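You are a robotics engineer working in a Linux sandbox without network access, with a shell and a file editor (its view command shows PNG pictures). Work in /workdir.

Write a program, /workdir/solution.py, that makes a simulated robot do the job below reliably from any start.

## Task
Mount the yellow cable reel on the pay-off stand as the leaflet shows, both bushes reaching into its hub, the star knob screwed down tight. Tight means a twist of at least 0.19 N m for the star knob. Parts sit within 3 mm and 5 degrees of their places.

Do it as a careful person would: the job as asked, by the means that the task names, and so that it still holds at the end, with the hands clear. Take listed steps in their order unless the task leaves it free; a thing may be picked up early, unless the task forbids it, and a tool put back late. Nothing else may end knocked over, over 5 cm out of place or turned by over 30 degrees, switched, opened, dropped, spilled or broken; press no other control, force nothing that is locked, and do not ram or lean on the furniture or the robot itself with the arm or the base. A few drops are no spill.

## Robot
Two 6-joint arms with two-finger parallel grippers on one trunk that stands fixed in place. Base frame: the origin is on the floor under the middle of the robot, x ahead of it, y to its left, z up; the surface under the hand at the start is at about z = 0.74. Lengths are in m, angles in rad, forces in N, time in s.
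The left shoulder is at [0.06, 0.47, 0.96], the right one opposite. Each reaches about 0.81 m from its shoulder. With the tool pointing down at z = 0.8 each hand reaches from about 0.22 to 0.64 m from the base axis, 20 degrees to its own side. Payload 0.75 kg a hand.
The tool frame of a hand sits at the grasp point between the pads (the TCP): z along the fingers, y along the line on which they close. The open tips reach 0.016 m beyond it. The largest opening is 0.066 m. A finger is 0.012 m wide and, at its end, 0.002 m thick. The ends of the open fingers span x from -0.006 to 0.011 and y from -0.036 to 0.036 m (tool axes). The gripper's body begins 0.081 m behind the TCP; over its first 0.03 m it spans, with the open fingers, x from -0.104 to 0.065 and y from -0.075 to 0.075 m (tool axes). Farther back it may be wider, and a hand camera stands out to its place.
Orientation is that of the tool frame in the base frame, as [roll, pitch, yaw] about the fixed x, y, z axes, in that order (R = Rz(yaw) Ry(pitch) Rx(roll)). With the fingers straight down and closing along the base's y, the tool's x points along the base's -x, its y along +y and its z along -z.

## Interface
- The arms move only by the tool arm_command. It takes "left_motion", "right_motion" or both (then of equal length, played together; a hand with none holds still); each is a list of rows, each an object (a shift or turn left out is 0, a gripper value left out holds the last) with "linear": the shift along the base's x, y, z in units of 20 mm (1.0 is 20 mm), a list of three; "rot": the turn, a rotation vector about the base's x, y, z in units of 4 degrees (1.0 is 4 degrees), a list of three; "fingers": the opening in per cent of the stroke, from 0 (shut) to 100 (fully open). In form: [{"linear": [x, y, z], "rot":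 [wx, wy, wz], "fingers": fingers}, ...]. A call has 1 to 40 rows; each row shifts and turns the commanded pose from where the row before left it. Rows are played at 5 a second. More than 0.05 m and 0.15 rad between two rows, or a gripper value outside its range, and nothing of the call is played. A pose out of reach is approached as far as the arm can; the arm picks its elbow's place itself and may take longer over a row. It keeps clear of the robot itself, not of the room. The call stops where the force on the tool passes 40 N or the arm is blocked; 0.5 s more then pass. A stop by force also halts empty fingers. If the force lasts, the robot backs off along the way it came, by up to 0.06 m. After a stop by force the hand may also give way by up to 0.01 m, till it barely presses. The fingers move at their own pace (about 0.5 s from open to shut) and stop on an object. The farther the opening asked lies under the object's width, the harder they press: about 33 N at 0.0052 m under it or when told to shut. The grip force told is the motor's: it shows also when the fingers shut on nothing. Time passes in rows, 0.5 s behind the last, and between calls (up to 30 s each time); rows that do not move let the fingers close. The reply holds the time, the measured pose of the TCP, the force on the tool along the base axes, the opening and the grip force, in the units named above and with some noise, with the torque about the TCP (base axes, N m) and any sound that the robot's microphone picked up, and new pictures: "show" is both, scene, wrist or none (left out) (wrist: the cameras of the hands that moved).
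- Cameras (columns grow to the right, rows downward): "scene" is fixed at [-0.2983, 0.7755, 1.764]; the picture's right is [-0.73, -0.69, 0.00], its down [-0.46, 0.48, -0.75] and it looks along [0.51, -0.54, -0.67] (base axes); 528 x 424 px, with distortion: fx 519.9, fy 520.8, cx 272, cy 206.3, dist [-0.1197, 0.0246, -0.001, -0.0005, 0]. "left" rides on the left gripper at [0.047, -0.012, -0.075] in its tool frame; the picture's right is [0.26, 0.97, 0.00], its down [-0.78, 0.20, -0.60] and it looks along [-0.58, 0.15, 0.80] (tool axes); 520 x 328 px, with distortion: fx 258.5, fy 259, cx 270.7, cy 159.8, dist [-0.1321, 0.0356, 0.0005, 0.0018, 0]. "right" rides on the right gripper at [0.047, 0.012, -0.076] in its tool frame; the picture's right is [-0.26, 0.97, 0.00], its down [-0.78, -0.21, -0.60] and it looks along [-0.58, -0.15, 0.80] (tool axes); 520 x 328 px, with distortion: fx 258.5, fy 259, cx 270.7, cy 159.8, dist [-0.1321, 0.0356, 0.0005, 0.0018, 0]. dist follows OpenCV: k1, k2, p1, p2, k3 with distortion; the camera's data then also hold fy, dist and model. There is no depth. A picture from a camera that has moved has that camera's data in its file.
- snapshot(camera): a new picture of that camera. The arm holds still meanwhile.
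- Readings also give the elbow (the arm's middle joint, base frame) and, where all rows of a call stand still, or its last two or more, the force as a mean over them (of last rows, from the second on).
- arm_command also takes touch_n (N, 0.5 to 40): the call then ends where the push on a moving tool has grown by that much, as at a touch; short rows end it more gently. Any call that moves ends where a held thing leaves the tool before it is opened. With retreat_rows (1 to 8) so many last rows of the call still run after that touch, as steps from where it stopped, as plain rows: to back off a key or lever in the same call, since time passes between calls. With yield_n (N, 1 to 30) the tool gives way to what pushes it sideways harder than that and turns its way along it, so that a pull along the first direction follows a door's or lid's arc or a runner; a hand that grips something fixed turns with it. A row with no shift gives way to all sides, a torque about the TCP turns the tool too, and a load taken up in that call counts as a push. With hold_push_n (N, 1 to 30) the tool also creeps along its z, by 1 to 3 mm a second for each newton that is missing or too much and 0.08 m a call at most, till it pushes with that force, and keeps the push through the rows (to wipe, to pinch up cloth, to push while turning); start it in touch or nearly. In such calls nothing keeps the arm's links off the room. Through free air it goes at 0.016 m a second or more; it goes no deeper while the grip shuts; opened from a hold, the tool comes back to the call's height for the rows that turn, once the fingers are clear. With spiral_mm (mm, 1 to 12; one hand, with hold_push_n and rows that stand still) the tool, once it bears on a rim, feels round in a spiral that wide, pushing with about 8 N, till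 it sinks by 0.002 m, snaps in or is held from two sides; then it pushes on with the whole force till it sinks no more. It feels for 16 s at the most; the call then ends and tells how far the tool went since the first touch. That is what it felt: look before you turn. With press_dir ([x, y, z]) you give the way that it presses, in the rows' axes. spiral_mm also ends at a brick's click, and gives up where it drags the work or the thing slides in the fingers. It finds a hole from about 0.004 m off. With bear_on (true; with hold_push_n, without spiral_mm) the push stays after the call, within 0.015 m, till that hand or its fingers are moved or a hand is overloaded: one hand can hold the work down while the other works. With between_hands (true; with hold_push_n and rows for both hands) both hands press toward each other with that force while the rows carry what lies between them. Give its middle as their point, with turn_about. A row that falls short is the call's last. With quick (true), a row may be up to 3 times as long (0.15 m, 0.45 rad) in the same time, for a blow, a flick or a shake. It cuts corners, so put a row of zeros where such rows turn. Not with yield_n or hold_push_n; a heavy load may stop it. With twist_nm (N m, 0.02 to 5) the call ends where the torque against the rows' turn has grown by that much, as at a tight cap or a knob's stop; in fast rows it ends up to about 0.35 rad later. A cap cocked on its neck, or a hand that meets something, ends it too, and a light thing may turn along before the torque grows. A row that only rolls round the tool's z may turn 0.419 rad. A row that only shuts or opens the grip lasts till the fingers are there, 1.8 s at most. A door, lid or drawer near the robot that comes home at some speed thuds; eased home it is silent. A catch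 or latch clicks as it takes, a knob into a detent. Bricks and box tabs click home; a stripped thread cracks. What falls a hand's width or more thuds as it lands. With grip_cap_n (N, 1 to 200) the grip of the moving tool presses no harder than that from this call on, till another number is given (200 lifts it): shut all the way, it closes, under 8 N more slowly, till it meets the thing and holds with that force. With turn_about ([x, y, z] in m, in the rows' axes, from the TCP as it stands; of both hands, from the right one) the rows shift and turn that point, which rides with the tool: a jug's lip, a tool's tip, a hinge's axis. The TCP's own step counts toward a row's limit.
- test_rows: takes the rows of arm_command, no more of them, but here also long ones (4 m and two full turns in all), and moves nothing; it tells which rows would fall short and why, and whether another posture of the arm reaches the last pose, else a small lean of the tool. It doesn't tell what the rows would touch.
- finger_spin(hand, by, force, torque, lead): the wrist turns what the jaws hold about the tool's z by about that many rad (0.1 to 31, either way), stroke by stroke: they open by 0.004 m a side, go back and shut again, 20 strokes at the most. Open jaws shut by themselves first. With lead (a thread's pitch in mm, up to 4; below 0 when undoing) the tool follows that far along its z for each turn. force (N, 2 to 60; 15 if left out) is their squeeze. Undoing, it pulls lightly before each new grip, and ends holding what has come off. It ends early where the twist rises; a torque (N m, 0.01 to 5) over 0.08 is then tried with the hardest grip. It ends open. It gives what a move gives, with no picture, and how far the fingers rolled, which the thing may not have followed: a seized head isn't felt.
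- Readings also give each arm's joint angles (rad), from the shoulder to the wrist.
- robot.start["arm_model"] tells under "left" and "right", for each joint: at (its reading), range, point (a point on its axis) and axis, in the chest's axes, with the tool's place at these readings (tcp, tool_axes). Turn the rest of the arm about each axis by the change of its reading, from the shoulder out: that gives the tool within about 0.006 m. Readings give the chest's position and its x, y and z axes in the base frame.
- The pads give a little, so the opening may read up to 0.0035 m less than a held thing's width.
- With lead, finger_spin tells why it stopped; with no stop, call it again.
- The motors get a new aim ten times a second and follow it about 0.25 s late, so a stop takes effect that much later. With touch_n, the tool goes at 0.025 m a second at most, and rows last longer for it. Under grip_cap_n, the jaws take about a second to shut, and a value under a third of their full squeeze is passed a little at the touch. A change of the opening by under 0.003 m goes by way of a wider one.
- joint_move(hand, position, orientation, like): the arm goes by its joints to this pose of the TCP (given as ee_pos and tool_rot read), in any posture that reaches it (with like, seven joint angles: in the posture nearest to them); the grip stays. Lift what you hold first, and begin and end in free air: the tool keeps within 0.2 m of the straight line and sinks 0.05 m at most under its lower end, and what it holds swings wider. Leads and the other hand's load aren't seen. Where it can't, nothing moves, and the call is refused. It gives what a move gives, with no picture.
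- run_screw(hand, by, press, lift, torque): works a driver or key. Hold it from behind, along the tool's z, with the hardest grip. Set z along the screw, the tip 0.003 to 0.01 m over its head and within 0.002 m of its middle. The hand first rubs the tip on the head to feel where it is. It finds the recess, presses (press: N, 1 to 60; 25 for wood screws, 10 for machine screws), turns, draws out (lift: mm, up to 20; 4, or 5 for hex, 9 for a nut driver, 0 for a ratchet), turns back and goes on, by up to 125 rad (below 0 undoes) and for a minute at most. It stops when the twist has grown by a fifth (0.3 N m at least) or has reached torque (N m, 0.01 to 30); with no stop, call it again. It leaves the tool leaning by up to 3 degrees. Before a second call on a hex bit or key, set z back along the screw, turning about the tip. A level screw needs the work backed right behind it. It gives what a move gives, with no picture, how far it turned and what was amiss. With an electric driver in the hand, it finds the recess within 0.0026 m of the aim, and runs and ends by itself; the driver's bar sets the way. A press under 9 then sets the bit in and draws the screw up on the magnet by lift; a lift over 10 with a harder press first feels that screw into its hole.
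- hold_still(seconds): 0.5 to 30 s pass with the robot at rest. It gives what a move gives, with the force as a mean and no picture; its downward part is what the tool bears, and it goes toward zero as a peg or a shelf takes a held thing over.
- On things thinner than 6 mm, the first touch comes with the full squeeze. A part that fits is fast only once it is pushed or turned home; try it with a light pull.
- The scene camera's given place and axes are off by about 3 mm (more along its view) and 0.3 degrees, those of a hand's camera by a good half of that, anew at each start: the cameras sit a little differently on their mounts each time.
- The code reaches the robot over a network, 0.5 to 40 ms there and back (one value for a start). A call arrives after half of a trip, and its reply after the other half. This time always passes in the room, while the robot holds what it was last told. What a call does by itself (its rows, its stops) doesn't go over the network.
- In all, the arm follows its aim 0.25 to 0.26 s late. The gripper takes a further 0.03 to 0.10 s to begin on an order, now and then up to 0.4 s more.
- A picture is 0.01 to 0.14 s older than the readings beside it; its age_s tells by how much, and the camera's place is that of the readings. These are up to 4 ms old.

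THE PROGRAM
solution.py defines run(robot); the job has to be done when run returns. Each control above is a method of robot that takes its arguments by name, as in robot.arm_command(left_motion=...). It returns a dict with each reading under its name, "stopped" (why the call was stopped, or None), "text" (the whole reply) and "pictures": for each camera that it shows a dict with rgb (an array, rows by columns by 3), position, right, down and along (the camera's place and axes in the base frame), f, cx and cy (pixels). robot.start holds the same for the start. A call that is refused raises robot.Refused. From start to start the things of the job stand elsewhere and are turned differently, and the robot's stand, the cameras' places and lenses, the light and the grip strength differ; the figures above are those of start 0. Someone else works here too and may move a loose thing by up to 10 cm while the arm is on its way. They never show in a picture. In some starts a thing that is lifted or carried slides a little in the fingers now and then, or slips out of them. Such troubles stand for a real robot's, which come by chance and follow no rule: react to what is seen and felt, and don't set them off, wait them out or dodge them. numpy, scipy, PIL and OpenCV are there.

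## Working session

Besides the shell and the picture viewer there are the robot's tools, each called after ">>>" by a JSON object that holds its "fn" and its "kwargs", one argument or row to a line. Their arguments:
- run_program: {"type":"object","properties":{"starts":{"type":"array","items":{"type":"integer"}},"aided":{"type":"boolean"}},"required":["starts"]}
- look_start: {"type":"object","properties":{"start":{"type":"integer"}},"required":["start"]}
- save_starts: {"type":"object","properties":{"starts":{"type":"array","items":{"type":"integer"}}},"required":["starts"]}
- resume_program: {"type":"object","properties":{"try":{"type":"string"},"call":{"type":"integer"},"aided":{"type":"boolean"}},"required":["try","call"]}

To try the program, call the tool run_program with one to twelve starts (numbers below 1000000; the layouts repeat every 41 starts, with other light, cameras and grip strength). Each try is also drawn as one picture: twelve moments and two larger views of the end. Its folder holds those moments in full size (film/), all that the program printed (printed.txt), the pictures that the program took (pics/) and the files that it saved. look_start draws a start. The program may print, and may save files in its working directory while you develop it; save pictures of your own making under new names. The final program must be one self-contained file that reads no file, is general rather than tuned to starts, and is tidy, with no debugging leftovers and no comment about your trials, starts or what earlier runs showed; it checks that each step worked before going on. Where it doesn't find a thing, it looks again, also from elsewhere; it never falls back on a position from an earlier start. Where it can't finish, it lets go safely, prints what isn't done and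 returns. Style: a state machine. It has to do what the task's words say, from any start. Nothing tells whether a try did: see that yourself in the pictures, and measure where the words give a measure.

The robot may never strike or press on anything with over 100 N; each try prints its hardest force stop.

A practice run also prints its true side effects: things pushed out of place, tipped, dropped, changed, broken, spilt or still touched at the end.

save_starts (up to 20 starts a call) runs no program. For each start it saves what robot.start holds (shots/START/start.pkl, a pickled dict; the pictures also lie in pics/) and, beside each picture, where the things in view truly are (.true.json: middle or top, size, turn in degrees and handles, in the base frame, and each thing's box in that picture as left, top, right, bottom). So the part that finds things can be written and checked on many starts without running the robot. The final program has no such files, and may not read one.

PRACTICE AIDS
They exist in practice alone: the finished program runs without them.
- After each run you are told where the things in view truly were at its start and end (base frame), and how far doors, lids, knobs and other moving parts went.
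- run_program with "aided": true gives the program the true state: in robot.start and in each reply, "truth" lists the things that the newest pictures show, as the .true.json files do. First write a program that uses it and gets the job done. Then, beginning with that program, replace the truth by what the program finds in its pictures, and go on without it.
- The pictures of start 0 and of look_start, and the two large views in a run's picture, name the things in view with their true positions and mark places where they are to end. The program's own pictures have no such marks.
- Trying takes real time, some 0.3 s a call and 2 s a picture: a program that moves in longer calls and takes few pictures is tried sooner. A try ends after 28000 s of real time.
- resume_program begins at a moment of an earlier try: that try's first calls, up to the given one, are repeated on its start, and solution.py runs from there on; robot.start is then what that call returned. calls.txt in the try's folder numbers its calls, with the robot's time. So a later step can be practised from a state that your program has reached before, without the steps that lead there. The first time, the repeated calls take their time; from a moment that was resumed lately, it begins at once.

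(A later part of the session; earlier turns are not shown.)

```bash
cd /workdir; cat src/60_plan.py
```

```text
# ---------------------------------------------------------------- the parts and the room round them

FINGER_TIP, PAD_MIDDLE, PAD_EDGE = 16 * MM, 3.7 * MM, 8.4 * MM
# The gripper's rail, motor and two camera housings: lowest and highest corners in the tool frame.
HAND_BOXES = np.array([[(-35, -75, -111), (35, 75, -81)], [(-35, -35, -200), (40, 35, -111)],
                       [(-108, -26, -145), (-35, 26, -98)], [(30, -32, -100), (66, 32, -62)]]) * MM


class Part:
    """A part, how it is gripped and where it belongs; lengths are given in mm.

    depth: how far behind their tips the fingers meet it; low: their lowest corner above its
    underside; width: their opening on it; opening: how wide they come; seat: the height of its
    underside when it is mounted.
    """

    def __init__(self, name, body, depth, low, width, opening, seat):
        self.name, self.body = name, body
        self.depth, self.low, self.width, self.opening, self.seat = (
            np.array([depth, low, width, opening, seat]) * MM)
        self.pose, self.mounted = None, False

    def grasp(self, place, yaw, lean, pad=PAD_MIDDLE):
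        """The tool's pose that grips the part when its underside is at this place."""
        axes = tool_axes(yaw, lean)
        position = place - axes @ [pad, 0, FINGER_TIP - self.depth]
        low = self.low + (6 * MM * ramp(lean, 35 * DEG, 45 * DEG) if self.body is REEL else 0)
        position[2] = place[2] + low - (axes @ [PAD_EDGE, 0, FINGER_TIP])[2]
        return make_pose(position, axes)

    def backed_off(self, grasp):
        """The pose behind a grasp from which the hand's camera sees the whole part."""
        return grasp @ make_pose([0, 0, -35 * MM - 0.45 * self.body.radius])


def make_parts():
    """The parts in the leaflet's order."""
    return [Part("cork disc", DISC, 4, 1.5, 54, 66, 20),
            Part("lower bush", NECK_UP_BUSH, 6, 11.5, 27, 46, 29),
            Part("reel", REEL, 10, 46, 37, 52, 39),
            Part("upper bush", NECK_DOWN_BUSH, 6, 12, 51, 66, 91),
            Part("spring", SPRING, 8, 6, 26.5, 46, 115),
            Part("star knob", KNOB, 8, 9, 45.5, 64, 138)]


def box_surface(low, high, spacing=12 * MM):
    ticks = [np.linspace(a, b, int((b - a) / spacing) + 2) for a, b in zip(low, high)]
    grid = np.stack(np.meshgrid(*ticks), -1).reshape(-1, 3)
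    return grid[np.any(np.isclose(grid, low) | np.isclose(grid, high), 1)]


HAND_BODY = np.vstack([box_surface(*box) for box in HAND_BOXES])


def finger_points(opening):
    """Points on both fingers in the tool frame."""
    points = []
    for back in np.array([0, 4, 8, 14, 22, 32, 44, 56, 70, 82, 94]) * MM:
        taper = min(back, 62 * MM)
        for x in np.linspace(-1 * MM - 0.36 * taper, PAD_EDGE + 0.43 * taper, 3):
            for y in (opening / 2, opening / 2 + 2.8 * MM + 0.43 * back):
                points += [(x, y, FINGER_TIP - back), (x, -y, FINGER_TIP - back)]
    return np.array(points)


class Room:
    """What stands on the table, as far as it is known."""

    def __init__(self, calibration, parts):
        self.calibration, self.parts = calibration, parts
        self.leaflet, self.table_top = None, None

    @property
    def stand(self):
        return self.calibration.stand

    @property
    def foot(self):
        return self.stand[:3, 3]

    def on_spindle(self, pose):
        return level_distance(pose[:3, 3], self.foot) < 12 * MM

    def distance(self, points, spare=None):
        """How far points are from everything on the table but the spared part."""
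        gaps = [np.ones(points.shape[:-1])]
        if self.stand is not None:
            x, y, z = np.moveaxis(apply(inverse(self.stand), points), -1, 0)
            gaps += [outside(np.abs(x) - Stand.half, np.abs(y) - Stand.half, z - Stand.plate),
                     outside(np.hypot(x, y) - 30 * MM, z - Stand.collar),
                     outside(np.hypot(x, y) - 8 * MM, z - Stand.top)]
        for part in self.parts:
            if part.pose is not None and part is not spare:
                top = part.pose[2, 3] + part.body.height
                gaps.append(outside(level_distance(points, part.pose[:3, 3]) - part.body.radius,
                                    points[..., 2] - top))
        if self.leaflet is not None:
            gaps.append(Leaflet.distance(apply(inverse(self.leaflet), points)))
        return np.min(gaps, 0)

    def clearance(self, arm, tool, opening, spare=None):
        """The gap round the fingers, the hand and the forearm; the last two get more room."""
        body, fingers = apply(tool, HAND_BODY), apply(tool, finger_points(opening))
        wrist = apply(tool, [0, 0, -0.2])
        forearm = np.linspace(wrist, (wrist + arm.chain.shoulder + 0.1 * UP) / 2, 12)
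        return min(self.distance(body, spare).min() - 4 * MM, body[:, 2].min() - TABLE_Z - 4 * MM,
                   self.distance(forearm, spare).min() - 40 * MM, self.distance(fingers, spare).min())

    def take_in(self, views):
        """Find the loose parts in these pictures; returns those that were found."""
        for view in views:
            view.place()
        chart = Map(views)
        if self.leaflet is None:
            self.leaflet = chart.leaflet()
        self.table_top = chart.table_top() | (False if self.table_top is None else self.table_top)
        cells = level_grid(MAP_X, MAP_Y, 5 * MM)
        free = self.table_top & (level_distance(cells, self.foot) > 40 * MM)
        if self.leaflet is not None:
            free &= Leaflet.distance(apply(inverse(self.leaflet), cells)) > 5 * MM
        found = []
        for part in sorted(self.parts, key=lambda part: -part.body.radius):
            pose = None if part.mounted else self.pick_out(chart, views, part.body, free)
            if pose is not None:
                part.pose = pose
                found.append(part)
                free &= level_distance(cells, pose[:3, 3]) > part.body.radius + 8 * MM
        return found

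    def pick_out(self, chart, views, body, free):
        """The pose of a body whose colour and outline both show, or None."""
        rivals = [part.body for part in self.parts if part.body.material == body.material]
        for score, spot in chart.spots(body, free):
            if score < 0.35:
                break
            if np.abs(apply(inverse(self.stand), spot[:3, 3])[:2]).max() < Stand.half - 0.5 * body.radius:
                spot = raised(spot, Stand.plate)
            fits = {rival: confirm(views, rival, spot) for rival in rivals}
            pose, support = fits[body]
            if support > 0.6 and support == max(fit[1] for fit in fits.values()):
                return upright([*pose[:2, 3], spot[2, 3]], yaw_of(pose))
        return None


# ---------------------------------------------------------------- planning

# The height at which things pass over the spindle.
CARRY = Stand.top + 26 * MM
FLANGE_OPENING = 43 * MM
LEANS = np.arange(0, 46, 5) * DEG
# Least elbow bend at the spindle and elsewhere, least gap round the hand, and the greatest radius
# at which the shoulder lifts the reel with an upright hand: first with ease, then at the limit.
Margins = namedtuple("Margins", "spindle_bend bend gap lift")
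MARGINS = [Margins(48 * DEG, 36 * DEG, 3 * MM, 0.53), Margins(38 * DEG, 24 * DEG, 0.5 * MM, 0.55)]
Grip = namedtuple("Grip", "cost arm lean yaw")
# A part, its grip and, if it has to be put down for another grip, the place and yaw for that.
Plan = namedtuple("Plan", "part grip stop stop_yaw")


def best_grip(room, arm, part, pose, lean, margins, taking=True):
    """The best grip at this lean for taking the part in this pose, or for leaving it there, or None."""
    place = pose[:3, 3]
    if arm.radius(place) > 0.61 + 0.2 * np.sin(lean):
        return None
    bearing = arm.bearing(place)
    turns = np.arange(-120, 121, 10) * DEG
    if taking and part.body is KNOB:
        turns = knob_grip_turn(pose, bearing) + np.arange(-4, 5) * 30 * DEG
    if taking and part.body is REEL and not room.on_spindle(pose):
        turns = turns[arm.radius(place) < margins.lift + 0.1 * np.sin(lean) * np.cos(turns)]
    options = []
    for turn in turns:
        tool = part.grasp(place, bearing + turn, lean)
        gap = min(room.clearance(arm, spot, part.opening, part) for spot in (tool, part.backed_off(tool)))
        if gap > margins.gap:
            options.append((30 * MM / min(gap, 15 * MM) + abs(turn) / (40 * DEG) + lean / (10 * DEG), turn, tool))
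    for cost, turn, tool in sorted(options, key=lambda option: option[0]):
        ways = (tool, part.backed_off(tool), raised(tool, max(TABLE_Z + CARRY - place[2], 0)))
        if all(arm.reaches(way, margins.bend) for way in ways):
            return Grip(cost, arm, lean, bearing + turn)
    return None


def knob_grip_turn(pose, yaw):
    """The least turn from this yaw at which the fingers lie flat on the knob's lobes."""
    return wrapped(yaw_of(pose) + 15 * DEG - yaw, 30 * DEG)


def cheapest(grips, count=3):
    """The cheapest of the first few grips that exist, or None."""
    return min(islice(filter(None, grips), count), key=lambda grip: grip.cost, default=None)


def mounting_grip(room, arm, part, pose, margins):
    """The best grip with which this arm can take the part and bring it onto the spindle."""
    def reaches_spindle(lean):
        tools = [part.grasp(room.foot + UP * height, arm.bearing(room.foot), lean)
                 for height in (CARRY, max(part.seat, 50 * MM))]
        return all(arm.reaches(tool, margins.spindle_bend) for tool in tools)

    return cheapest(best_grip(room, arm, part, pose, lean, margins) for lean in LEANS if reaches_spindle(lean))


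def free_places(room, part, arms):
    """Poses on the table where the part has room and these arms have it handy, the best first."""
    edge = cv2.distanceTransform(room.table_top.astype(np.uint8), cv2.DIST_L2, 5) * CELL
    places = level_grid(MAP_X, MAP_Y, 0.0)[::6, ::6][edge[::6, ::6] > max(0.45 * part.body.radius, 30 * MM)]
    gap = room.distance(places, part) - part.body.radius
    cost = sum((np.abs(arm.radius(places) - 0.45) / 0.15) ** 2 for arm in arms) + 40 * MM / np.clip(gap, MM, 0.05)
    return [upright(places[k]) for k in np.argsort(cost) if gap[k] > 8 * MM][:36]


def direct_plan(room, arms, part, margins):
    """The plan by which one arm takes the part and mounts it, or None."""
    grip = cheapest(mounting_grip(room, arm, part, part.pose, margins) for arm in arms)
    return grip and Plan(part, grip, None, None)


def relay_plan(room, arms, part, margins):
    """The plan by which the part is first put down where it can be taken better, or None."""
    taker = min(arms, key=lambda arm: arm.radius(room.foot))
    for giver in sorted(arms, key=lambda arm: arm.radius(part.pose[:3, 3])):
        takes = list(filter(None, (best_grip(room, giver, part, part.pose, lean, margins) for lean in LEANS)))
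        for place in free_places(room, part, (giver, taker)) if takes else ():
            for take in sorted(takes, key=lambda grip: grip.cost):
                put = best_grip(room, giver, part, place, take.lean, margins, taking=False)
                if put and mounting_grip(room, taker, part, place, margins):
                    return Plan(part, take, place[:3, 3], put.yaw)
                if put:
                    break
    return None


def shut_in(room, arms, reel):
    """The loose parts that no hand could take with ease once the reel is on the stand."""
    now, reel.pose = reel.pose, raised(room.stand, reel.seat)
    parts = [part for part in room.parts if not part.mounted and part is not reel and part.pose is not None
             and not any(best_grip(room, arm, part, part.pose, lean, MARGINS[0]) for lean in LEANS for arm in arms)]
    reel.pose = now
    return parts


def make_plan(room, arms, part):
    """How to go on with the part that is next; a part that it would shut in is moved first."""
    early = shut_in(room, arms, part) if part.body is REEL and not room.on_spindle(part.pose) else []
    tries = [(relay_plan, other, margins) for other in early for margins in MARGINS]
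    tries += [(kind, part, margins) for margins in MARGINS for kind in (direct_plan, relay_plan)]
    for kind, subject, margins in tries:
        plan = kind(room, arms, subject, margins)
        if plan:
            return plan
    raise Trouble(f"no hand can take the {part.name} where it lies")


def holding(held, place, yaw):
    """The tool's pose, heading for yaw, that holds a part upright with its underside at place."""
    return upright(place, yaw + np.pi - yaw_of(inverse(held))) @ inverse(held)


def viewpoint(arm, target, distance, turn, lean):
    """A tool pose, leaning no less than asked, that shows the target between the fingers."""
    for more in LEANS:
        axes = tool_axes(arm.bearing(target) + turn, lean + more)
        position = target - axes @ (np.array([-0.45, 0, 0.89]) * distance + [0.047, 0, -0.075])
        position[2] = max(position[2], TABLE_Z + CARRY + 20 * MM)
        if arm.reaches(make_pose(position, axes)):
            return make_pose(position, axes)
    return None


def swing(arm, start, goal, inward, speed):
    """Poses from start to goal round the arm's shoulder, drawn this far inward on the way."""
    def polar(pose):
        bearing = arm.bearing(pose[:3, 3])
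        turn = wrapped(yaw_of(pose) + np.pi - bearing)
        lean = rotation(-UP * (bearing + turn)) @ pose[:3, :3]
        return np.array([bearing, arm.radius(pose[:3, 3]), pose[2, 3], turn]), lean

    (first, first_lean), (last, last_lean) = polar(start), polar(goal)
    change, tilt = last - first, rotation_vector(last_lean @ first_lean.T)
    length = np.linalg.norm(change[:3] * [max(first[1], last[1]), 1, 1]) + inward
    count = int(max(length / (speed * ROW_TIME), np.hypot(change[0] + change[3], np.linalg.norm(tilt)) / PATH_TURN))
    path = []
    for share in np.linspace(0, 1, count + 2)[1:]:
        bearing, radius, height, turn = first + share * change
        position = arm.chain.shoulder + heading(bearing) * (radius - inward * np.sin(np.pi * share))
        axes = rotation(UP * (bearing + turn)) @ rotation(tilt * share) @ first_lean
        path.append(make_pose([*position[:2], height], axes))
    return path


def travel(room, arm, goal, part=None, held=None, speed=0.2):
    """Go up, across above everything, and down to the goal; an empty hand opens on the way."""
    def lifted(tool):
        underside = tool[2, 3] - 22 * MM if part is None else (tool @ held)[2, 3]
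        return raised(tool, max(TABLE_Z + CARRY - underside, 0))

    def gap(path):
        gaps = [room.clearance(arm, tool, FULL_OPENING, part) for tool in path]
        if part is not None:
            rim = ring(part.body.radius, 0.0, 16)[0]
            gaps += [room.distance(apply(tool @ held, rim), part).min() for tool in path]
        return min(*gaps, 10 * MM)

    if lifted(arm.pose)[2, 3] > arm.pose[2, 3] + 5 * MM:
        arm.move(lifted(arm.pose), 0.12)
    if part is None and arm.opening < FULL_OPENING - 2 * MM:
        arm.grip(FULL_OPENING)
    step = step_between(arm.pose, lifted(goal))
    if np.linalg.norm(step[3:]) > 5 * MM or np.linalg.norm(step[:3]) > 2 * DEG:
        ways = [swing(arm, arm.pose, lifted(goal), inward, speed) for inward in (0, 0.05, 0.1, 0.15)]
        arm.follow(max(ways, key=gap))
    if goal[2, 3] < lifted(goal)[2, 3] - 5 * MM:
        arm.move(goal, 0.12)


def plan_flange_grasp(room, arms, reel):
    """An arm and its grasp across the mounted reel's upper flange, one finger in the reel's well."""
    options = product(LEANS, np.arange(-60, 61, 15) * DEG, (1, -1), arms)
    for lean, turn, side, arm in sorted(options, key=lambda option: 4 * option[0] + abs(option[1])):
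        yaw = arm.bearing(room.foot) + turn
        axes = tool_axes(yaw, lean)
        place = room.foot + heading(yaw + side * np.pi / 2) * 64 * MM + UP * (reel.seat + reel.body.height - 7 * MM)
        grasp = make_pose(place - axes @ [PAD_MIDDLE, 0, FINGER_TIP], axes)
        if (arm.reaches(grasp, 44 * DEG) and arm.reaches(raised(grasp, 0.09))
                and room.clearance(arm, grasp, FLANGE_OPENING, reel) > 0.5 * MM):
            return arm, grasp
    raise Trouble("no hand can take the reel by its flange")


Strokes = namedtuple("Strokes", "arm lean half")


def knob_grasp(knob, strokes, centre, turn):
    """The grasp on the knob at a turn from the arm's bearing; an upright hand rolls on its axis."""
    yaw = strokes.arm.bearing(centre) + turn
    return knob.grasp(centre, yaw, strokes.lean, PAD_MIDDLE if strokes.lean else 0.0)


def plan_strokes(room, arms, knob):
    """The arm, its lean and its stroke to either side for turning the knob: wide and upright."""
    options = [Strokes(arm, lean, half * DEG) for arm in sorted(arms, key=lambda arm: arm.radius(room.foot))
               for lean in LEANS for half in (120, 90, 75, 60, 45, 30)]
    for strokes in sorted(options, key=lambda strokes: 240 * DEG / strokes.half + strokes.lean / (10 * DEG)):
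        tools = [knob_grasp(knob, strokes, room.foot + UP * (knob.seat + 5 * MM), turn)
                 for turn in np.linspace(-strokes.half, strokes.half, 9)]
        if all(strokes.arm.reaches(tool, 36 * DEG) and room.clearance(strokes.arm, tool, FULL_OPENING, knob) > 2 * MM
               for tool in tools):
            return strokes
    raise Trouble("no hand can turn the star knob")
```

```bash
cd /workdir; cat src/70_job.py
```

```text
# ---------------------------------------------------------------- the job

# Where a hand looks for the stand: x, and y toward its own side.
STAND_SEARCH = [(0.44, 0.0), (0.40, 0.15), (0.55, -0.08), (0.32, -0.08), (0.55, 0.2)]
# Distance, turn and lean of the pictures of the stand that calibrate an arm.
STAND_VIEWS = [(0.30, -35, 0), (0.30, 35, 0), (0.30, 0, -20), (0.27, 0, 25), (0.24, 0, 0)]
# Rounds of pictures of the table: x, y toward the hand's own side, distance, turn and lean.
TABLE_VIEWS = [[(0.27, 0.12, 0.33, 0, -20), (0.55, 0.28, 0.33, 0, 0), (0.40, 0.32, 0.40, 0, -10)],
               [(0.33, 0.48, 0.33, 0, -15), (0.55, 0.50, 0.35, 0, 0), (0.60, 0.12, 0.35, 0, 0),
                (0.42, 0.0, 0.38, 0, -5), (0.25, 0.0, 0.33, 0, -15), (0.36, 0.22, 0.30, 40, -10)]]
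HOVER = Stand.top + 6 * MM
REEL_RELEASE = 57 * MM
KNOB_SUNK = Stand.top - 1.5 * MM
# The twist at which the knob is left, as the motors read it with their own friction.
TIGHT_TWIST = 0.6
MOST_TROUBLES, MOST_ATTEMPTS = 14, 36


class Job:
    """The state machine: each state is a method that returns the next state, or None at the end.

    calibrate -> survey -> choose -> approach -> pick -> carry -> thread -> check -> choose ...
    A part that is put down on the way goes pick -> put_down -> choose. The knob goes
    carry -> start_knob -> screw <-> tighten -> inspect. A trouble leads to recover.
    """

    def __init__(self, robot):
        self.robot = robot
        self.arms = [Arm(robot, "left"), Arm(robot, "right")]
        self.room = Room(Calibration(self.arms), make_parts())
        self.reel, self.knob = self.room.parts[2], self.room.parts[5]
        self.arm, self.plan, self.held, self.strokes = self.arms[0], None, None, None
        self.views, self.troubles, self.attempts = [], 0, 0

    def run(self, state):
        while state is not None:
            try:
                state = state()
            except (Trouble, self.robot.Refused) as trouble:
                print(f"Trouble: {trouble}.")
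                self.troubles += 1
                spent = self.troubles > MOST_TROUBLES or self.attempts > MOST_ATTEMPTS
                state = self.give_up if spent else self.recover

    def count_attempt(self):
        self.attempts += 1
        if self.attempts > MOST_ATTEMPTS:
            raise Trouble("too many attempts")

    @property
    def next_part(self):
        return next(part for part in self.room.parts if not part.mounted)

    @property
    def part(self):
        return self.plan.part if self.plan else self.next_part

    @property
    def watcher(self):
        return self.arms[self.arm is self.arms[0]]

    # ------------------------------------------------------------ looking

    def park(self, arm):
        travel(self.room, arm, make_pose([0.30, arm.chain.shoulder[1], 1.0], tool_axes(0.0)), speed=0.24)

    def look_at(self, arm, target, distance, turn, lean):
        """A picture of the target, or None if the hand cannot get there."""
        goal = viewpoint(arm, np.asarray(target), distance, turn * DEG, lean * DEG)
        if goal is None:
            return None
        travel(self.room, arm, goal, speed=0.24)
        return arm.look()

    def look_in_hand(self):
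        """Find how the held part sits between the fingers."""
        view, body = self.arm.look(), self.part.body
        self.check_hold()
        spread = [4 * DEG, 4 * DEG, 0.1 if body.symmetry else 1e-4] + [3 * MM] * 3
        fit = align(view, body, self.arm.pose @ self.held, spread, (8, 5, 3, 2, 1.5, 1.5))
        if fit.support < 0.7:
            wide = align(view, body, self.arm.pose @ self.held, 2 * np.array(spread), (22, 14, 8, 5, 3, 2, 1.5))
            fit = max(fit, wide, key=lambda fit: fit.count)
        if fit.support > 0.5:
            self.held = inverse(self.arm.pose) @ fit.pose

    def holds(self):
        return self.held is not None and abs(self.arm.opening - self.part.width) < 5 * MM

    def check_hold(self):
        if not self.holds():
            raise Trouble(f"the {self.part.name} is not in the fingers")

    def watch(self, poses=()):
        """A picture of the spindle from the free hand, placed by the stand as it shows there.

        Returns it with the test for what the working hand and the parts in these poses hide.
        """
        def hidden(points, parts=()):
            to_tool = inverse(self.arm.pose)
            covered = behind_fingers(apply(to_tool, view.eye), apply(to_tool, points), self.arm.opening, 2 * MM)
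            for body, pose in parts:
                covered |= body.crossings(apply(inverse(pose), view.eye), apply(inverse(pose), points), 3 * MM)[0]
            return covered

        stack = [(part.body, part.pose) for part in self.room.parts if part.mounted] + list(poses)
        for distance, turn in ((0.34, 0), (0.38, 15), (0.38, -15)):
            view = self.look_at(self.watcher, self.room.foot + 0.05 * UP, distance, turn, 22)
            fit = view and fit_stand(view, self.room.stand, bare=False, hidden=lambda points: hidden(points, stack))
            if fit:
                view.shift(self.room.stand @ inverse(fit.pose))
                return view, hidden
        raise Trouble("the stand does not show")

    def find_on_spindle(self, part):
        """The pose of a part that sits on the spindle, at its seat or higher up, or None."""
        seat = raised(self.room.stand, part.seat)
        view, hidden = self.watch([(part.body, seat)])
        if part.body is SPRING:
            return seat if spring_seated(view, seat) else raised(self.room.stand, Stand.shoulder)
        play = 3 * MM if part.body is REEL else 0.7 * MM
        best = None
        for height in np.arange(part.seat, Stand.top, 4 * MM):
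            guess = raised(self.room.stand, height)
            if part.body.symmetry:
                guess = search(view, part.body, guess, 1 * MM, hidden)
            spread = [3 * DEG, 3 * DEG, 0.1 if part.body.symmetry else 1e-4, play, play, 2.5 * MM]
            fit = align(view, part.body, guess, spread, (4, 3, 2, 1.5, 1.5), hidden)
            if fit.support > 0.5 and (best is None or fit.count > best.count):
                best = fit
            if fit.support > 0.7:
                break
        return best and best.pose

    # ------------------------------------------------------------ over the spindle

    def over_spindle(self, height, turn=0.0):
        """The tool's pose that holds the part on the spindle's axis with its underside at this height."""
        place = self.room.foot + UP * height - self.arm.spindle_offset
        return holding(self.held, place, self.arm.bearing(self.room.foot) + turn)

    def held_pose(self):
        return nudged(self.arm.pose @ self.held, np.r_[0, 0, 0, self.arm.spindle_offset])

    def held_height(self):
        return self.held_pose()[2, 3] - TABLE_Z

    def threaded(self):
        return self.room.on_spindle(self.held_pose()) and self.held_height() < KNOB_SUNK

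    def centre(self, height, within):
        """Bring the held part onto the spindle's axis while the other hand watches from the side."""
        arm, body = self.arm, self.part.body
        across = 3 * MM if body is REEL else 0.7 * MM
        spread = [2 * DEG, 2 * DEG, 0.05 if body.symmetry else 1e-4, 3 * MM, across, 3 * MM]
        for _ in range(4):
            arm.settle(self.over_spindle(height), 0.6 * within, 2 * MM, self.held)
            self.check_hold()
            if body is SPRING:
                return
            view, hidden = self.watch([(body, self.held_pose())])
            fit = align(view, body, self.held_pose(), spread, (7, 5, 3, 2, 1.5, 1.5), hidden,
                        arm.bearing(self.room.foot))
            if fit.support < 0.45:
                return
            arm.spindle_offset = fit.position - (arm.pose @ self.held)[:3, 3]
            if level_distance(fit.position, self.room.foot) < within:
                return

    def lower_to(self, height):
        """Lower the held part along the spindle; tells whether it got down that far."""
        self.arm.move(self.over_spindle(height), 0.035, rest=1, free=False)
        self.check_hold()
        return self.held_height() < height + 7 * MM

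    def feel_for_bore(self):
        self.arm.command([{}] * 5, hold_push_n=6, spiral_mm=4, press_dir=[0, 0, -1])
        self.check_hold()

    def lower_past(self, edge):
        """Lower the held part past an edge of the spindle at this height, by feel if it catches."""
        if not self.lower_to(edge - 13 * MM):
            self.feel_for_bore()
            if self.held_height() > edge - 3 * MM:
                raise Trouble(f"the {self.part.name} is caught on the spindle")
            self.arm.spindle_offset[:2] += (self.room.foot - self.held_pose()[:3, 3])[:2]

    def release_height(self):
        """The lowest height on the spindle at which the hand has room to let the part go."""
        for height in np.arange(self.part.seat + 2 * MM, Stand.top - 25 * MM, 2 * MM):
            tool = self.over_spindle(height)
            gap = self.room.clearance(self.arm, tool, self.part.opening, self.part)
            if gap > 3 * MM and self.arm.reaches(tool):
                break
        return height

    def let_go(self):
        """Open the fingers and lift the hand clear."""
        self.arm.grip(self.arm.opening + 10 * MM)
        self.held, self.arm.laden = None, False
        self.arm.move(raised(self.arm.pose, max(TABLE_Z + CARRY + 25 * MM - self.arm.pose[2, 3], 0.03)), 0.1)

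    # ------------------------------------------------------------ states

    def calibrate(self):
        """Find the stand, and each arm's errors from several pictures of it."""
        calibration = self.room.calibration = Calibration(self.arms)
        self.views = []
        self.park(self.arms[1])
        for arm in self.arms:
            for x, y in STAND_SEARCH:
                view = self.look_at(arm, [x, y * np.sign(arm.chain.shoulder[1]), TABLE_Z + 0.02], 0.36, 0, 10)
                guess = view and Map([view]).stand()
                fit = guess is not None and fit_stand(view, guess, rough=True)
                if fit:
                    break
            else:
                raise Trouble(f"the {arm.side} hand does not find the stand")
            calibration.add(view, fit)
            self.views.append(view)
            for distance, turn, lean in STAND_VIEWS:
                view = self.look_at(arm, self.room.foot + 0.02 * UP, distance, turn, lean)
                fit = view and fit_stand(view, self.room.stand, rough=calibration.count(arm) < 2)
                if fit:
                    calibration.add(view, fit)
                    self.views.append(view)
            if calibration.count(arm) < 4:
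                raise Trouble(f"the {arm.side} hand sees too little of the stand")
            self.views += self.look_round(arm, TABLE_VIEWS[0])
        return self.survey

    def look_round(self, arm, places):
        """Pictures of the table on this arm's side; the arm ends parked."""
        side = np.sign(arm.chain.shoulder[1])
        views = [self.look_at(arm, [x, y * side, TABLE_Z], distance, turn * side, lean)
                 for x, y, distance, turn, lean in places]
        self.park(arm)
        return list(filter(None, views))

    def survey(self):
        """Find the leaflet and the parts, with more pictures if one is missing."""
        if len(self.room.take_in(self.views)) < len(self.room.parts):
            for arm in self.arms:
                self.views += self.look_round(arm, TABLE_VIEWS[1])
            self.room.take_in(self.views)
        self.views = []
        return self.choose

    def search(self):
        """Look for a part that is not where it was: round the hand first, then all over the table."""
        part, arm = self.part, self.arm
        near = [*arm.pose[:2, 3], TABLE_Z]
        part.pose = None
        self.park(self.watcher)
        views = list(filter(None, [self.look_at(arm, near, 0.38, turn, -5) for turn in (-35, 35)]))
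        if views and part in self.room.take_in(views):
            return self.choose
        for places in TABLE_VIEWS:
            views += self.look_round(arm, places) + self.look_round(self.watcher, places)
            if part in self.room.take_in(views):
                return self.choose
        print(f"The {part.name} is nowhere to be seen in a pose in which it can be taken.")
        return self.give_up

    def choose(self):
        """Plan the way of the next part."""
        self.plan = None
        if self.part.pose is None:
            return self.search
        self.count_attempt()
        self.plan = make_plan(self.room, self.arms, self.part)
        self.arm = self.plan.grip.arm
        return self.approach

    def approach(self):
        """Look at the part from close by."""
        part, grip = self.part, self.plan.grip
        self.park(self.watcher)
        travel(self.room, self.arm, part.backed_off(part.grasp(part.pose[:3, 3], grip.yaw, grip.lean)))
        fit = locate(self.arm.look(), part.body, part.pose, 22 * MM)
        if fit.support < 0.5:
            raise Trouble(f"the {part.name} is not where it was")
        shift, part.pose = level_distance(fit.position, part.pose[:3, 3]), fit.pose
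        return self.pick if shift < 6 * MM else self.choose

    def pick(self):
        """Grip the part and lift it a little."""
        part, arm, (_, _, lean, yaw) = self.part, self.arm, self.plan.grip
        if part is self.knob:
            yaw += knob_grip_turn(part.pose, yaw)
        grasp = part.grasp(apply(part.pose, UP * part.low) - UP * part.low, yaw, lean)
        arm.move(raised(grasp, 28 * MM), 0.08, fingers=part.opening)
        arm.settle(raised(grasp, 28 * MM), 1 * MM, 3 * MM)
        arm.move(grasp, 0.04, rest=1)
        if arm.pose[2, 3] > grasp[2, 3] + 6 * MM:
            raise Trouble(f"the fingers do not get down to the {part.name}")
        arm.settle(grasp, 1 * MM, 1 * MM, tries=2)
        arm.grip(0.0, grip_cap_n=200)
        self.held = inverse(arm.pose) @ part.pose
        self.check_hold()
        part.pose, arm.laden = None, part.body is REEL
        if not (arm.laden and self.threaded()):
            arm.move(raised(arm.pose, 30 * MM), 0.06)
        self.look_in_hand()
        return self.onward()

    def onward(self):
        """The state that goes on with the held part; the reel is too heavy to be lifted off the spindle."""
        if self.arm.laden and self.threaded():
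            return self.seat_reel
        return self.carry if self.plan.stop is None else self.put_down

    def put_down(self):
        """Set the part on the table for the next grip."""
        part, arm = self.part, self.arm

        def above(height):
            return holding(self.held, self.plan.stop + UP * height, self.plan.stop_yaw)

        travel(self.room, arm, above(30 * MM), part, self.held)
        self.look_in_hand()
        arm.move(above(8 * MM), 0.04)
        arm.settle(above(8 * MM), 3 * MM, 2 * MM, self.held, tries=2)
        arm.move(above(0.0), 0.015, rest=1, free=False)
        self.check_hold()
        place = arm.pose @ self.held
        part.pose = upright([*place[:2, 3], TABLE_Z], yaw_of(place))
        self.let_go()
        return self.choose

    def carry(self):
        """Bring the part over the spindle."""
        travel(self.room, self.arm, self.over_spindle(CARRY), self.part, self.held)
        if self.part.body is not SPRING:
            self.look_in_hand()
        self.arm.move(self.over_spindle(HOVER + 3 * MM), 0.04)
        return self.start_knob if self.part is self.knob else self.thread

    def thread(self):
        """Lower the part down the spindle and let it go at or just over its seat."""
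        if self.part.body is REEL:
            self.arm.settle(self.over_spindle(HOVER), 1.5 * MM, 3 * MM, self.held)
            self.lower_to(REEL_RELEASE + 8 * MM)
            return self.seat_reel
        self.centre(HOVER, 1.2 * MM)
        self.lower_past(Stand.top)
        self.arm.settle(self.over_spindle(138 * MM), 0.8 * MM, 3 * MM, self.held, tries=3)
        self.lower_past(Stand.shoulder)
        self.lower_to(self.release_height())
        self.let_go()
        return self.check

    def seat_reel(self):
        """Centre the reel just over the neck of the lower bush and let it down onto it."""
        self.centre(REEL_RELEASE, 0.8 * MM)
        self.let_go()
        return self.check

    def check(self):
        """See whether the part sits in its seat; one that is stuck higher up is taken again."""
        part = self.part
        part.pose = raised(self.room.stand, part.seat)
        self.park(self.arm)
        part.pose = self.find_on_spindle(part)
        if part.pose is None:
            print(f"The {part.name} is not on the spindle.")
            return self.search
        height = part.pose[2, 3] - TABLE_Z
        if part is self.knob:
            return self.screw if height < KNOB_SUNK else self.choose
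        part.mounted = height < part.seat + 2.5 * MM and tilt_of(part.pose) < 4 * DEG
        print(f"The {part.name} is {'mounted' if part.mounted else 'stuck above its seat'}.")
        if part.mounted:
            part.pose = raised(self.room.stand, part.seat)
        elif part.body is NECK_DOWN_BUSH and height < self.reel.seat + REEL.height + 2 * MM:
            return self.jiggle
        return self.choose

    def jiggle(self):
        """Move the reel to and fro by its flange, so that the upper bush drops into its hub."""
        self.count_attempt()
        arm, grasp = plan_flange_grasp(self.room, self.arms, self.reel)
        self.arm = arm
        self.park(self.watcher)
        travel(self.room, arm, raised(grasp, 0.09))
        arm.move(raised(grasp, 30 * MM), 0.06, fingers=FLANGE_OPENING)
        arm.settle(raised(grasp, 30 * MM), 1 * MM, 3 * MM)
        arm.move(grasp, 0.03, rest=1, free=False)
        arm.grip(0.0)
        if abs(arm.opening - 36 * MM) > 5 * MM:
            raise Trouble("the reel's flange is not between the fingers")
        middle = arm.pose
        for angle in np.array([0, 180, 45, 225, 90, 270, 135, 315]) * DEG:
            arm.move(nudged(middle, np.r_[0, 0, 0, heading(angle) * 3 * MM]), 0.008, free=False)
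        arm.move(middle, 0.008, free=False)
        self.let_go()
        return self.check

    def start_knob(self):
        """Feel the knob onto the stud and give it the first part of a turn."""
        arm = self.arm
        for _ in range(6):
            self.centre(HOVER - 2 * MM, 0.9 * MM)
            self.feel_for_bore()
            if self.held_height() < KNOB_SUNK - 0.5 * MM:
                break
            arm.move(raised(arm.pose, HOVER + 3 * MM - self.held_height()), 0.03, rest=1)
            self.look_in_hand()
        else:
            raise Trouble("the star knob does not go onto its stud")
        self.park(self.watcher)
        height = self.held_height() - 2 * MM
        path = [self.over_spindle(height, -turn * DEG) for turn in range(5, 91, 5)]
        arm.follow(list(takewhile(arm.reaches, path)), rest=1, free=False)
        self.let_go()
        return self.check

    def stroke(self, last, **options):
        """Turn the hand round the knob's axis from where it is to this turn."""
        first = self.hand_turn()
        turns = np.linspace(first, last, int(abs(last - first) / PATH_TURN) + 2)[1:]
        self.arm.follow([self.knob_grasp(turn) for turn in turns], **options)

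    def knob_grasp(self, turn):
        return knob_grasp(self.knob, self.strokes, self.knob.pose[:3, 3], turn)

    def hand_turn(self):
        return wrapped(yaw_of(self.arm.pose) + np.pi - self.arm.bearing(self.knob.pose[:3, 3]))

    def look_at_knob(self):
        """With the open fingers round the knob, find its place and its lobes as this hand sees them."""
        fit = locate(self.arm.look(), KNOB, self.knob.pose, 5 * MM)
        if fit.support < 0.5:
            raise Trouble("the star knob does not show between the fingers")
        self.knob.pose = upright(fit.position, yaw_of(fit.pose))

    def screw(self):
        """Turn the knob down stroke by stroke, with a light grip, until its twist rises."""
        self.count_attempt()
        self.strokes = plan_strokes(self.room, self.arms, self.knob)
        arm, _, half = self.strokes
        self.arm = arm
        self.park(self.watcher)
        travel(self.room, arm, raised(self.knob_grasp(0.0), 25 * MM))
        self.look_at_knob()
        arm.move(self.knob_grasp(0.0), 0.05)
        turned = 0.0
        while turned < 8 * 2 * np.pi:
            self.stroke(half)
            arm.settle(self.knob_grasp(half), 1.2 * MM, 2.5 * MM, tries=2)
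            self.stroke(-half, fingers=0.0, free=False, twist_nm=0.2, grip_cap_n=15)
            gripped, ended, turn = abs(arm.opening - self.knob.width) < 6 * MM, arm.stopped, half - self.hand_turn()
            arm.grip(self.knob.opening)
            if not gripped:
                raise Trouble("the star knob is not between the fingers")
            turned += turn
            self.knob.pose[2, 3] = max(self.knob.pose[2, 3] - 1.5 * MM * turn / (2 * np.pi), TABLE_Z + self.knob.seat)
            if ended:
                return self.tighten
        raise Trouble("the star knob turns without getting tight")

    def tighten(self):
        """With the hardest grip, turn the knob on in small steps until it is tight."""
        arm, half = self.arm, min(self.strokes.half, 60 * DEG)
        self.stroke(half - 15 * DEG)
        self.look_at_knob()
        first = half - 15 * DEG + knob_grip_turn(self.knob.pose, yaw_of(arm.pose) + np.pi)
        self.stroke(first)
        arm.settle(self.knob_grasp(first), 1 * MM, 2 * MM, tries=3)
        arm.grip(0.0, grip_cap_n=200)
        for turn in np.arange(first, -half, -4 * DEG)[1:]:
            arm.follow([self.knob_grasp(turn)], rest=1, free=False)
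            if arm.torque[2] > TIGHT_TWIST or arm.stopped:
                break
        twist = arm.torque[2]
        self.let_go()
        if twist > TIGHT_TWIST:
            print(f"The star knob is turned down with a twist of {twist:.2f} N m.")
            return self.inspect
        return self.screw

    def inspect(self):
        """See that the tight knob is right down, and clear the hands."""
        pose = self.find_on_spindle(self.knob)
        if pose is None or pose[2, 3] > TABLE_Z + self.knob.seat + 2.5 * MM:
            raise Trouble("the star knob is not down in its place")
        self.knob.mounted = True
        for arm in self.arms:
            self.park(arm)
        print("The reel is mounted and the star knob is tight.")
        return None

    def recover(self):
        """After a trouble, go on with a part that is still held, or else look for it."""
        if self.room.table_top is None:
            return self.calibrate
        self.arm.command([{}])
        if self.holds():
            return self.onward()
        at_spindle = self.room.on_spindle(self.part.pose) if self.part.pose is not None else (
            level_distance(self.arm.pose[:3, 3], self.room.foot) < 40 * MM)
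        self.let_go()
        return self.check if at_spindle else self.search

    def give_up(self):
        """Set down what is held, clear the hands and tell what is left to do."""
        steps = [self.set_aside] + [partial(self.park, arm) for arm in (self.arm, self.watcher)]
        for step in steps:
            try:
                step()
            except (Trouble, self.robot.Refused) as trouble:
                print(f"Trouble: {trouble}.")
        left = [part.name for part in self.room.parts if not part.mounted]
        print("Not done: " + (", ".join(left) or "clearing the hands") + ".")
        return None

    def set_aside(self):
        """Leave a held part on the spindle if it is threaded, or else on the table."""
        if self.holds() and not self.threaded():
            place = next(iter(free_places(self.room, self.part, [self.arm])), None)
            if place is None:
                raise Trouble(f"there is no room to put the {self.part.name} down")
            self.plan = self.plan._replace(stop=place[:3, 3], stop_yaw=self.arm.bearing(place[:3, 3]))
            self.put_down()
        elif self.held is not None:
            self.let_go()


def run(robot):
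    job = Job(robot)
    job.run(job.calibrate)
```

```bash
cd /workdir; cat dev.py build.sh exp.py tl.py v.py r4.py; ls runs | tail -20; ls runs/033*; cat /tmp/bash_jobs.1000/a2e6bd8bc1f6/stdout | tail -n +19; cat /tmp/bash_jobs.1000/a2e6bd8bc1f6/stderr
```

```text
# ================================================================ development harness
import re, pickle, sys, traceback, builtins, time
np.set_printoptions(linewidth=200,suppress=True)
LOG=[]; CHECK={}; DBG=open('dbg.txt','w')
def dbg(*a): builtins.print(*a,file=DBG,flush=True)
def print(*a): builtins.print(*a); dbg('PRINT',*a)
class Spy:
    def __init__(s,r): s.r=r; s.start=r.start; s.Refused=r.Refused; s.n=0; s.t=0; s.truth=[]; s.f=open('replies.txt','w')
    def __getattr__(s,k):
        def call(**kw):
            x=getattr(s.r,k)(**kw); s.n+=1
            s.t=x.get('t',s.t)
            if x.get('pictures'): s.truth=x.get('truth',[])
            opts={a:(len(b) if 'motion' in a else b) for a,b in kw.items()}; side='left' if 'left_motion' in kw else 'right'
            s.f.write(f'--- {s.n} {k} {opts}\n'+' | '.join(l for l in x.get('text','').split('\n') if not l.startswith(('chest','truth','left' if side=='right' else 'right')) and 'elbow' not in l)[:900]+'\n'); s.f.flush()
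            if x.get('stopped'): dbg('   [stop %d] %s'%(s.n,x['stopped']))
            extra={a:b for a,b in x.items() if not a.startswith(('left','right','chest','stop')) and a not in('t','stopped','text','pictures','truth','taken')}
            if extra: dbg('   [%d]'%s.n,extra)
            return x
        return call
NAMES={id(DISC):'disc',id(NECK_UP_BUSH):'lower',id(NECK_DOWN_BUSH):'upper',id(REEL):'reel',id(SPRING):'spring',id(KNOB):'knob'}
def true_of(n,near):
    c=[t for t in JOB.robot.truth if t['name'].split()[-1]==('bush' if n in('lower','upper') else n)]
    if not c: return ''
    t=min(c,key=lambda t:np.linalg.norm(np.array(t['centre'])-near)); return 'true %s t%s y%s'%(t['centre'],t['tilt'],t['yaw'])
_align=align
def align(view,shape,guess,spread,spans,hidden=None,bearing=0.0):
    f=_align(view,shape,guess,spread,spans,hidden,bearing)
    who=sys._getframe(1).f_code.co_name; who2=sys._getframe(2).f_code.co_name
    if who in('locate','fit_stand'): who=who2
    if who not in('measure_mount','<listcomp>','confirm'):
        n=NAMES.get(id(shape),'stand'); e=step_between(guess,f.pose); S=JOB.room.stand
        rel=(f.position-(S[:3,3] if S is not None else 0))*1e3
        if who!='calibrate' and not(who=='watch' and spans[0]==8) and not(who=='find_on_spindle' and f.support<.4):
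            dbg('    %d %s %s s%.2f n%d d%s r%s at%s tilt%.1f'%(JOB.robot.n,who,n,f.support,f.count,(e[3:]*1e3).round(1),np.degrees(e[:3]).round(1),rel.round(1),tilt_of(f.pose)/DEG),true_of(n,f.position) if n!='stand' else '')
        if hasattr(view,'entry'): view.entry['fits'].append(dict(who=who,n=n,guess=guess,pose=f.pose,support=f.support,cam=view.pose,tool=view.tool))
    return f
_look=Arm.look
def look(self):
    v=_look(self)
    v.entry=dict(call=JOB.robot.n,state=STATE[0],png=cv2.imencode('.png',v.rgb.astype(np.uint8))[1],focal=v.focal,centre=v.centre,dist=v.dist,pose=v.pose,tool=v.tool,opening=v.opening,side=self.side,joints=v.joints,fits=[],truth=JOB.robot.truth,other=[(a.pose,a.opening) for a in JOB.arms if a is not self][0]); LOG.append(v.entry); return v
Arm.look=look
STATE=['']
def snapshot(j):
    ai=lambda a:j.arms.index(a); P=j.plan
    return dict(arms=[dict(errors=a.errors,mount_shift=a.mount_shift.copy(),mount_information=a.mount_information.copy(),aim=a.aim,spindle_offset=a.spindle_offset.copy(),laden=a.laden,told_mount=a.told_mount,chain=dict(a.chain.__dict__)) for a in j.arms],
        stand=j.room.stand,leaflet=j.room.leaflet,top=None if j.room.table_top is None else np.packbits(j.room.table_top),parts=[(None if p.pose is None else p.pose.copy(),p.mounted) for p in j.room.parts],arm=ai(j.arm),held=j.held,
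        plan=P and (j.room.parts.index(P.part),P.grip.cost,ai(P.grip.arm),P.grip.lean,P.grip.yaw,P.stop,P.stop_yaw),strokes=j.strokes and (ai(j.strokes.arm),*j.strokes[1:]))
def restore(j,c):
    for a,d in zip(j.arms,c['arms']):
        d=dict(d); a.chain.__dict__.update(d.pop('chain')); a.__dict__.update(d)
    j.room.calibration.stand=c['stand']; j.room.leaflet=c['leaflet']; j.room.table_top=np.unpackbits(c['top']).reshape(len(MAP_X),-1)>0
    for p,(q,m) in zip(j.room.parts,c['parts']): p.pose,p.mounted=q,m
    j.arm=j.arms[c['arm']]; j.held=c['held']; P=c['plan']; S=c['strokes']
    j.plan=P and Plan(j.room.parts[P[0]],Grip(P[1],j.arms[P[2]],P[3],P[4]),P[5],P[6]); j.strokes=S and Strokes(j.arms[S[0]],*S[1:])
def wrap(name):
    f=getattr(Job,name)
    def g(self,*a,**k):
        STATE[0]=name; CHECK[self.robot.n,name]=snapshot(self)
        dbg('%d t%.0f %s'%(self.robot.n,self.robot.t,name.upper()))
        r=f(self,*a,**k)
        if name=='choose' and self.plan:
            P=self.plan; dbg('    plan',P.part.name,P.grip.arm.side,'lean',round(P.grip.lean/DEG),'turn',round((P.grip.yaw-P.grip.arm.bearing(P.part.pose[:3,3]))/DEG),'cost %.1f'%P.grip.cost,'at',P.part.pose[:3,3].round(3),'stop',P.stop)
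        if name=='survey': dbg('    stand',self.room.foot.round(4),[np.degrees(a.errors[:6]).round(1) for a in self.arms],[None if p.pose is None else p.pose[:2,3].round(3) for p in self.room.parts])
        return r
    setattr(Job,name,g)
for _n in 'calibrate survey search choose approach pick put_down carry thread seat_reel jiggle check start_knob screw tighten inspect recover give_up'.split(): wrap(_n)
_command=Arm.command
def command(self,rows,**o):
    _command(self,rows,**o); j=JOB; fr=[sys._getframe(k).f_code.co_name for k in range(1,5)]
    if STATE[0] in('thread','start_knob','put_down','seat_reel') and self is j.arm and j.held is not None and ('lower_to' in fr or 'hold_push_n' in o or o=={} and fr[0]=='follow' and fr[1]=='start_knob'):
        dbg('    %d held at'%j.robot.n,((j.held_pose()[:3,3]-j.room.foot)*1e3).round(1),'F',self.force,'off',(self.spindle_offset*1e3).round(1))
    if STATE[0]=='screw' and 'twist_nm' in o or STATE[0]=='tighten' and fr[1]=='tighten':
        dbg('    %d turn %d w%.1f F'%(j.robot.n,j.hand_turn()/DEG,self.opening*1e3),self.force,'M',self.torque)
    if STATE[0]=='pick' and 'grip_cap_n' in o:
        dbg('    %d grip w%.1f F'%(j.robot.n,self.opening*1e3),self.force)
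Arm.command=command
def run(robot):
    global JOB
    spy=Spy(robot); chosen=None
    for path,n,name,then in RESUME:
        t=float(re.search(r'--- %d .*\nt: ([0-9.]+)'%n,open(f'/workdir/runs/{path}/replies.txt').read()).group(1))
        if abs(t-robot.start.get('t',-9))<2.5: chosen=path,n,name,then
    if chosen:
        path,n,name,then=chosen; s=int(path.split('start')[1]); spy.n=n; spy.t=robot.start['t']
        spy.start=pickle.load(open(f'/workdir/runs/{path}/log.pkl','rb')).get('start') or pickle.load(open(f'/workdir/shots/{s%41}/start.pkl','rb'))
    else: assert robot.start['t']<1,robot.start['t']
    JOB=Job.__new__(Job); JOB.robot=spy; JOB.room=Room(Calibration([]),[]); JOB.__init__(spy); state=JOB.calibrate
    if chosen:
        restore(JOB,pickle.load(open(f'/workdir/runs/{path}/log.pkl','rb'))['check'][n,name]); state=getattr(JOB,then)
        for a in JOB.arms: a.take(robot.start)
    try:
        JOB.run(state)
        dbg('end t%.0f'%spy.t,[(t['name'].split()[-1],t['centre'],t['tilt']) for t in spy.snapshot(camera='scene').get('truth',[])])
    finally: pickle.dump(dict(log=LOG,check=CHECK,start={k:spy.start[k] for k in spy.start if k not in('pictures','truth')}|dict(pictures={k:spy.start['pictures'][k] for k in('left','right')})),open('log.pkl','wb'))
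cat src/[1-7]*.py dev.py exp.py > solution.py
RESUME=[]
import pickle,glob,time,sys
exec(''.join(open(f).read() for f in sorted(glob.glob('/workdir/src/[1-6]*.py'))))
np.set_printoptions(linewidth=200,suppress=True)
def mkview(l):
    v=View(dict(rgb=l['rgb'],f=l['focal'][0],fy=l['focal'][1],cx=l['centre'][0],cy=l['centre'][1],dist=l['dist']),l['pose'],l['tool'],l['opening']); return v
def crop(v,c,half,size=400,pts=(),gamma=1.0,label=''):
    u=v.project(np.array(c,float)); s=size/(2*half)
    M=np.array([[-s,0,size/2+s*u[0]],[0,-s,size/2+s*u[1]]])
    im=cv2.warpAffine((255*(v.rgb[:,:,::-1]/255)**gamma).astype(np.uint8),M,(size,size),flags=cv2.INTER_CUBIC)
    for P,col in pts:
        for q in v.project(P)@M[:,:2].T+M[:,2]: cv2.circle(im,(int(q[0]*16),int(q[1]*16)),14,col,-1,cv2.LINE_AA,4)
    cv2.putText(im,label,(3,14),0,0.45,(0,0,255),1)
    return im
def sheet(ims,cols,name='/workdir/view/a.png'):
    ims=list(ims)
    while len(ims)%cols: ims.append(np.zeros_like(ims[0]))
    cv2.imwrite(name,np.vstack([np.hstack(ims[i:i+cols]) for i in range(0,len(ims),cols)]))
import os
def load(s):
    f=sorted(glob.glob(f'/workdir/runs/02[3-5]_start{s}/log.pkl'))[-1]
    D=pickle.load(open(f,'rb')); D['views']=[mkview(l) for l in D['log']]; return D
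def bgr(v): return v.rgb[:,:,::-1].astype(np.uint8)
BODY=dict(disc=DISC,lower=NECK_UP_BUSH,upper=NECK_DOWN_BUSH,reel=REEL,spring=SPRING,knob=KNOB)
def truths(D):
    T={}
    for t in D['truth']:
        n=t['name'].split()[-1]
        if n=='bush': n='lower' if t['tilt']<90 else 'upper'
        T[n]=np.array(t['centre'])
    return T
def see(v,n,g,reach=.02):
    b=BODY[n]; p=search(v,b,g,reach); p=search(v,b,p,.003)
    return align(v,b,p,[.3*DEG]*2+[.1 if b.symmetry else 1e-4]+[.003,.003,.0015],(2,1.5,1.5))
for b,m,f in ((DISC,'cork',(11,26)),(NECK_UP_BUSH,'white',(11,23)),(NECK_DOWN_BUSH,'white',(11,23)),(REEL,'black',(0,78)),(SPRING,'steel',(0,12)),(KNOB,'red',(7,20))):
    if not hasattr(b,'material'): b.material,b.face=m,np.array(f)*MM
def final_views(s):
    D=load(s)
    class Rb: start=pickle.load(open(f'/workdir/shots/{s}/start.pkl','rb'))
    A={}
    for h,e,m in zip(('left','right'),D['errors'],D['mount']):
        a=A[h]=Arm(Rb,h); a.errors=e; a.mount_shift=m
    V=[]
    for v,l in zip(D['views'],D['log']):
        if 'joints' in l:
            a=A[l['side']]; v.pose=a.camera_at(l['joints'],a.errors); v.tool=a.tool_at(l['joints'],a.errors); v.tag=l['tag']; V.append(v)
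    D['arms']=A
    return D,V
from tl import *
def L(run):
    D=pickle.load(open(f'/workdir/runs/{run}/log.pkl','rb'))
    for l in D['log']: l['rgb']=cv2.imdecode(l['png'],1)
    return D
def at(D,c): return [l for l in D['log'] if l['call']==c][0]
def outl(v,b,pose):
    p,_,_=b.outline(apply(inverse(pose),v.eye)); return apply(pose,p)
def fitview(l,k=-1):
    v=mkview(l)
    if l['fits']: v.pose=l['fits'][k]['cam']; v.tool=l['fits'][k]['tool']
    return v
from v import *
for run,calls in (('025_start1',(151,158,199,204,211)),('030_start1',(214,266)),('025_start5',(245,271,303)),('033_start1',(182,218))):
    D=L(run); S=list(D['check'].values())[-1]['stand']
    print(run,[(c,spring_seated(fitview(at(D,c)),raised(S,.115))) for c in calls])
for s in range(1,19):
    D=load(s) if 0 else pickle.load(open(sorted(glob.glob(f'runs/02[34]_start{s}/log.pkl'))[-1],'rb')); out=[]
    for l in D['log']:
        v=mkview(l); g=Map([v]).stand()
        if g is not None:
            f=fit_stand(v,g,rough=True); out.append('%.2f'%f.support if f else '--')
    print(s,*out)
024_start14
024_start15
024_start16
024_start17
024_start18
024_start7
024_start8
024_start9
025_start1
025_start16
025_start17
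025_start5
026_start17
027_start5
028_start1
029_start17
030_start1
031_start1
032_start17
033_start1
calls.txt
dbg.txt
film
film.png
log.pkl
pics
printed.txt
replies.txt
solution.py
```

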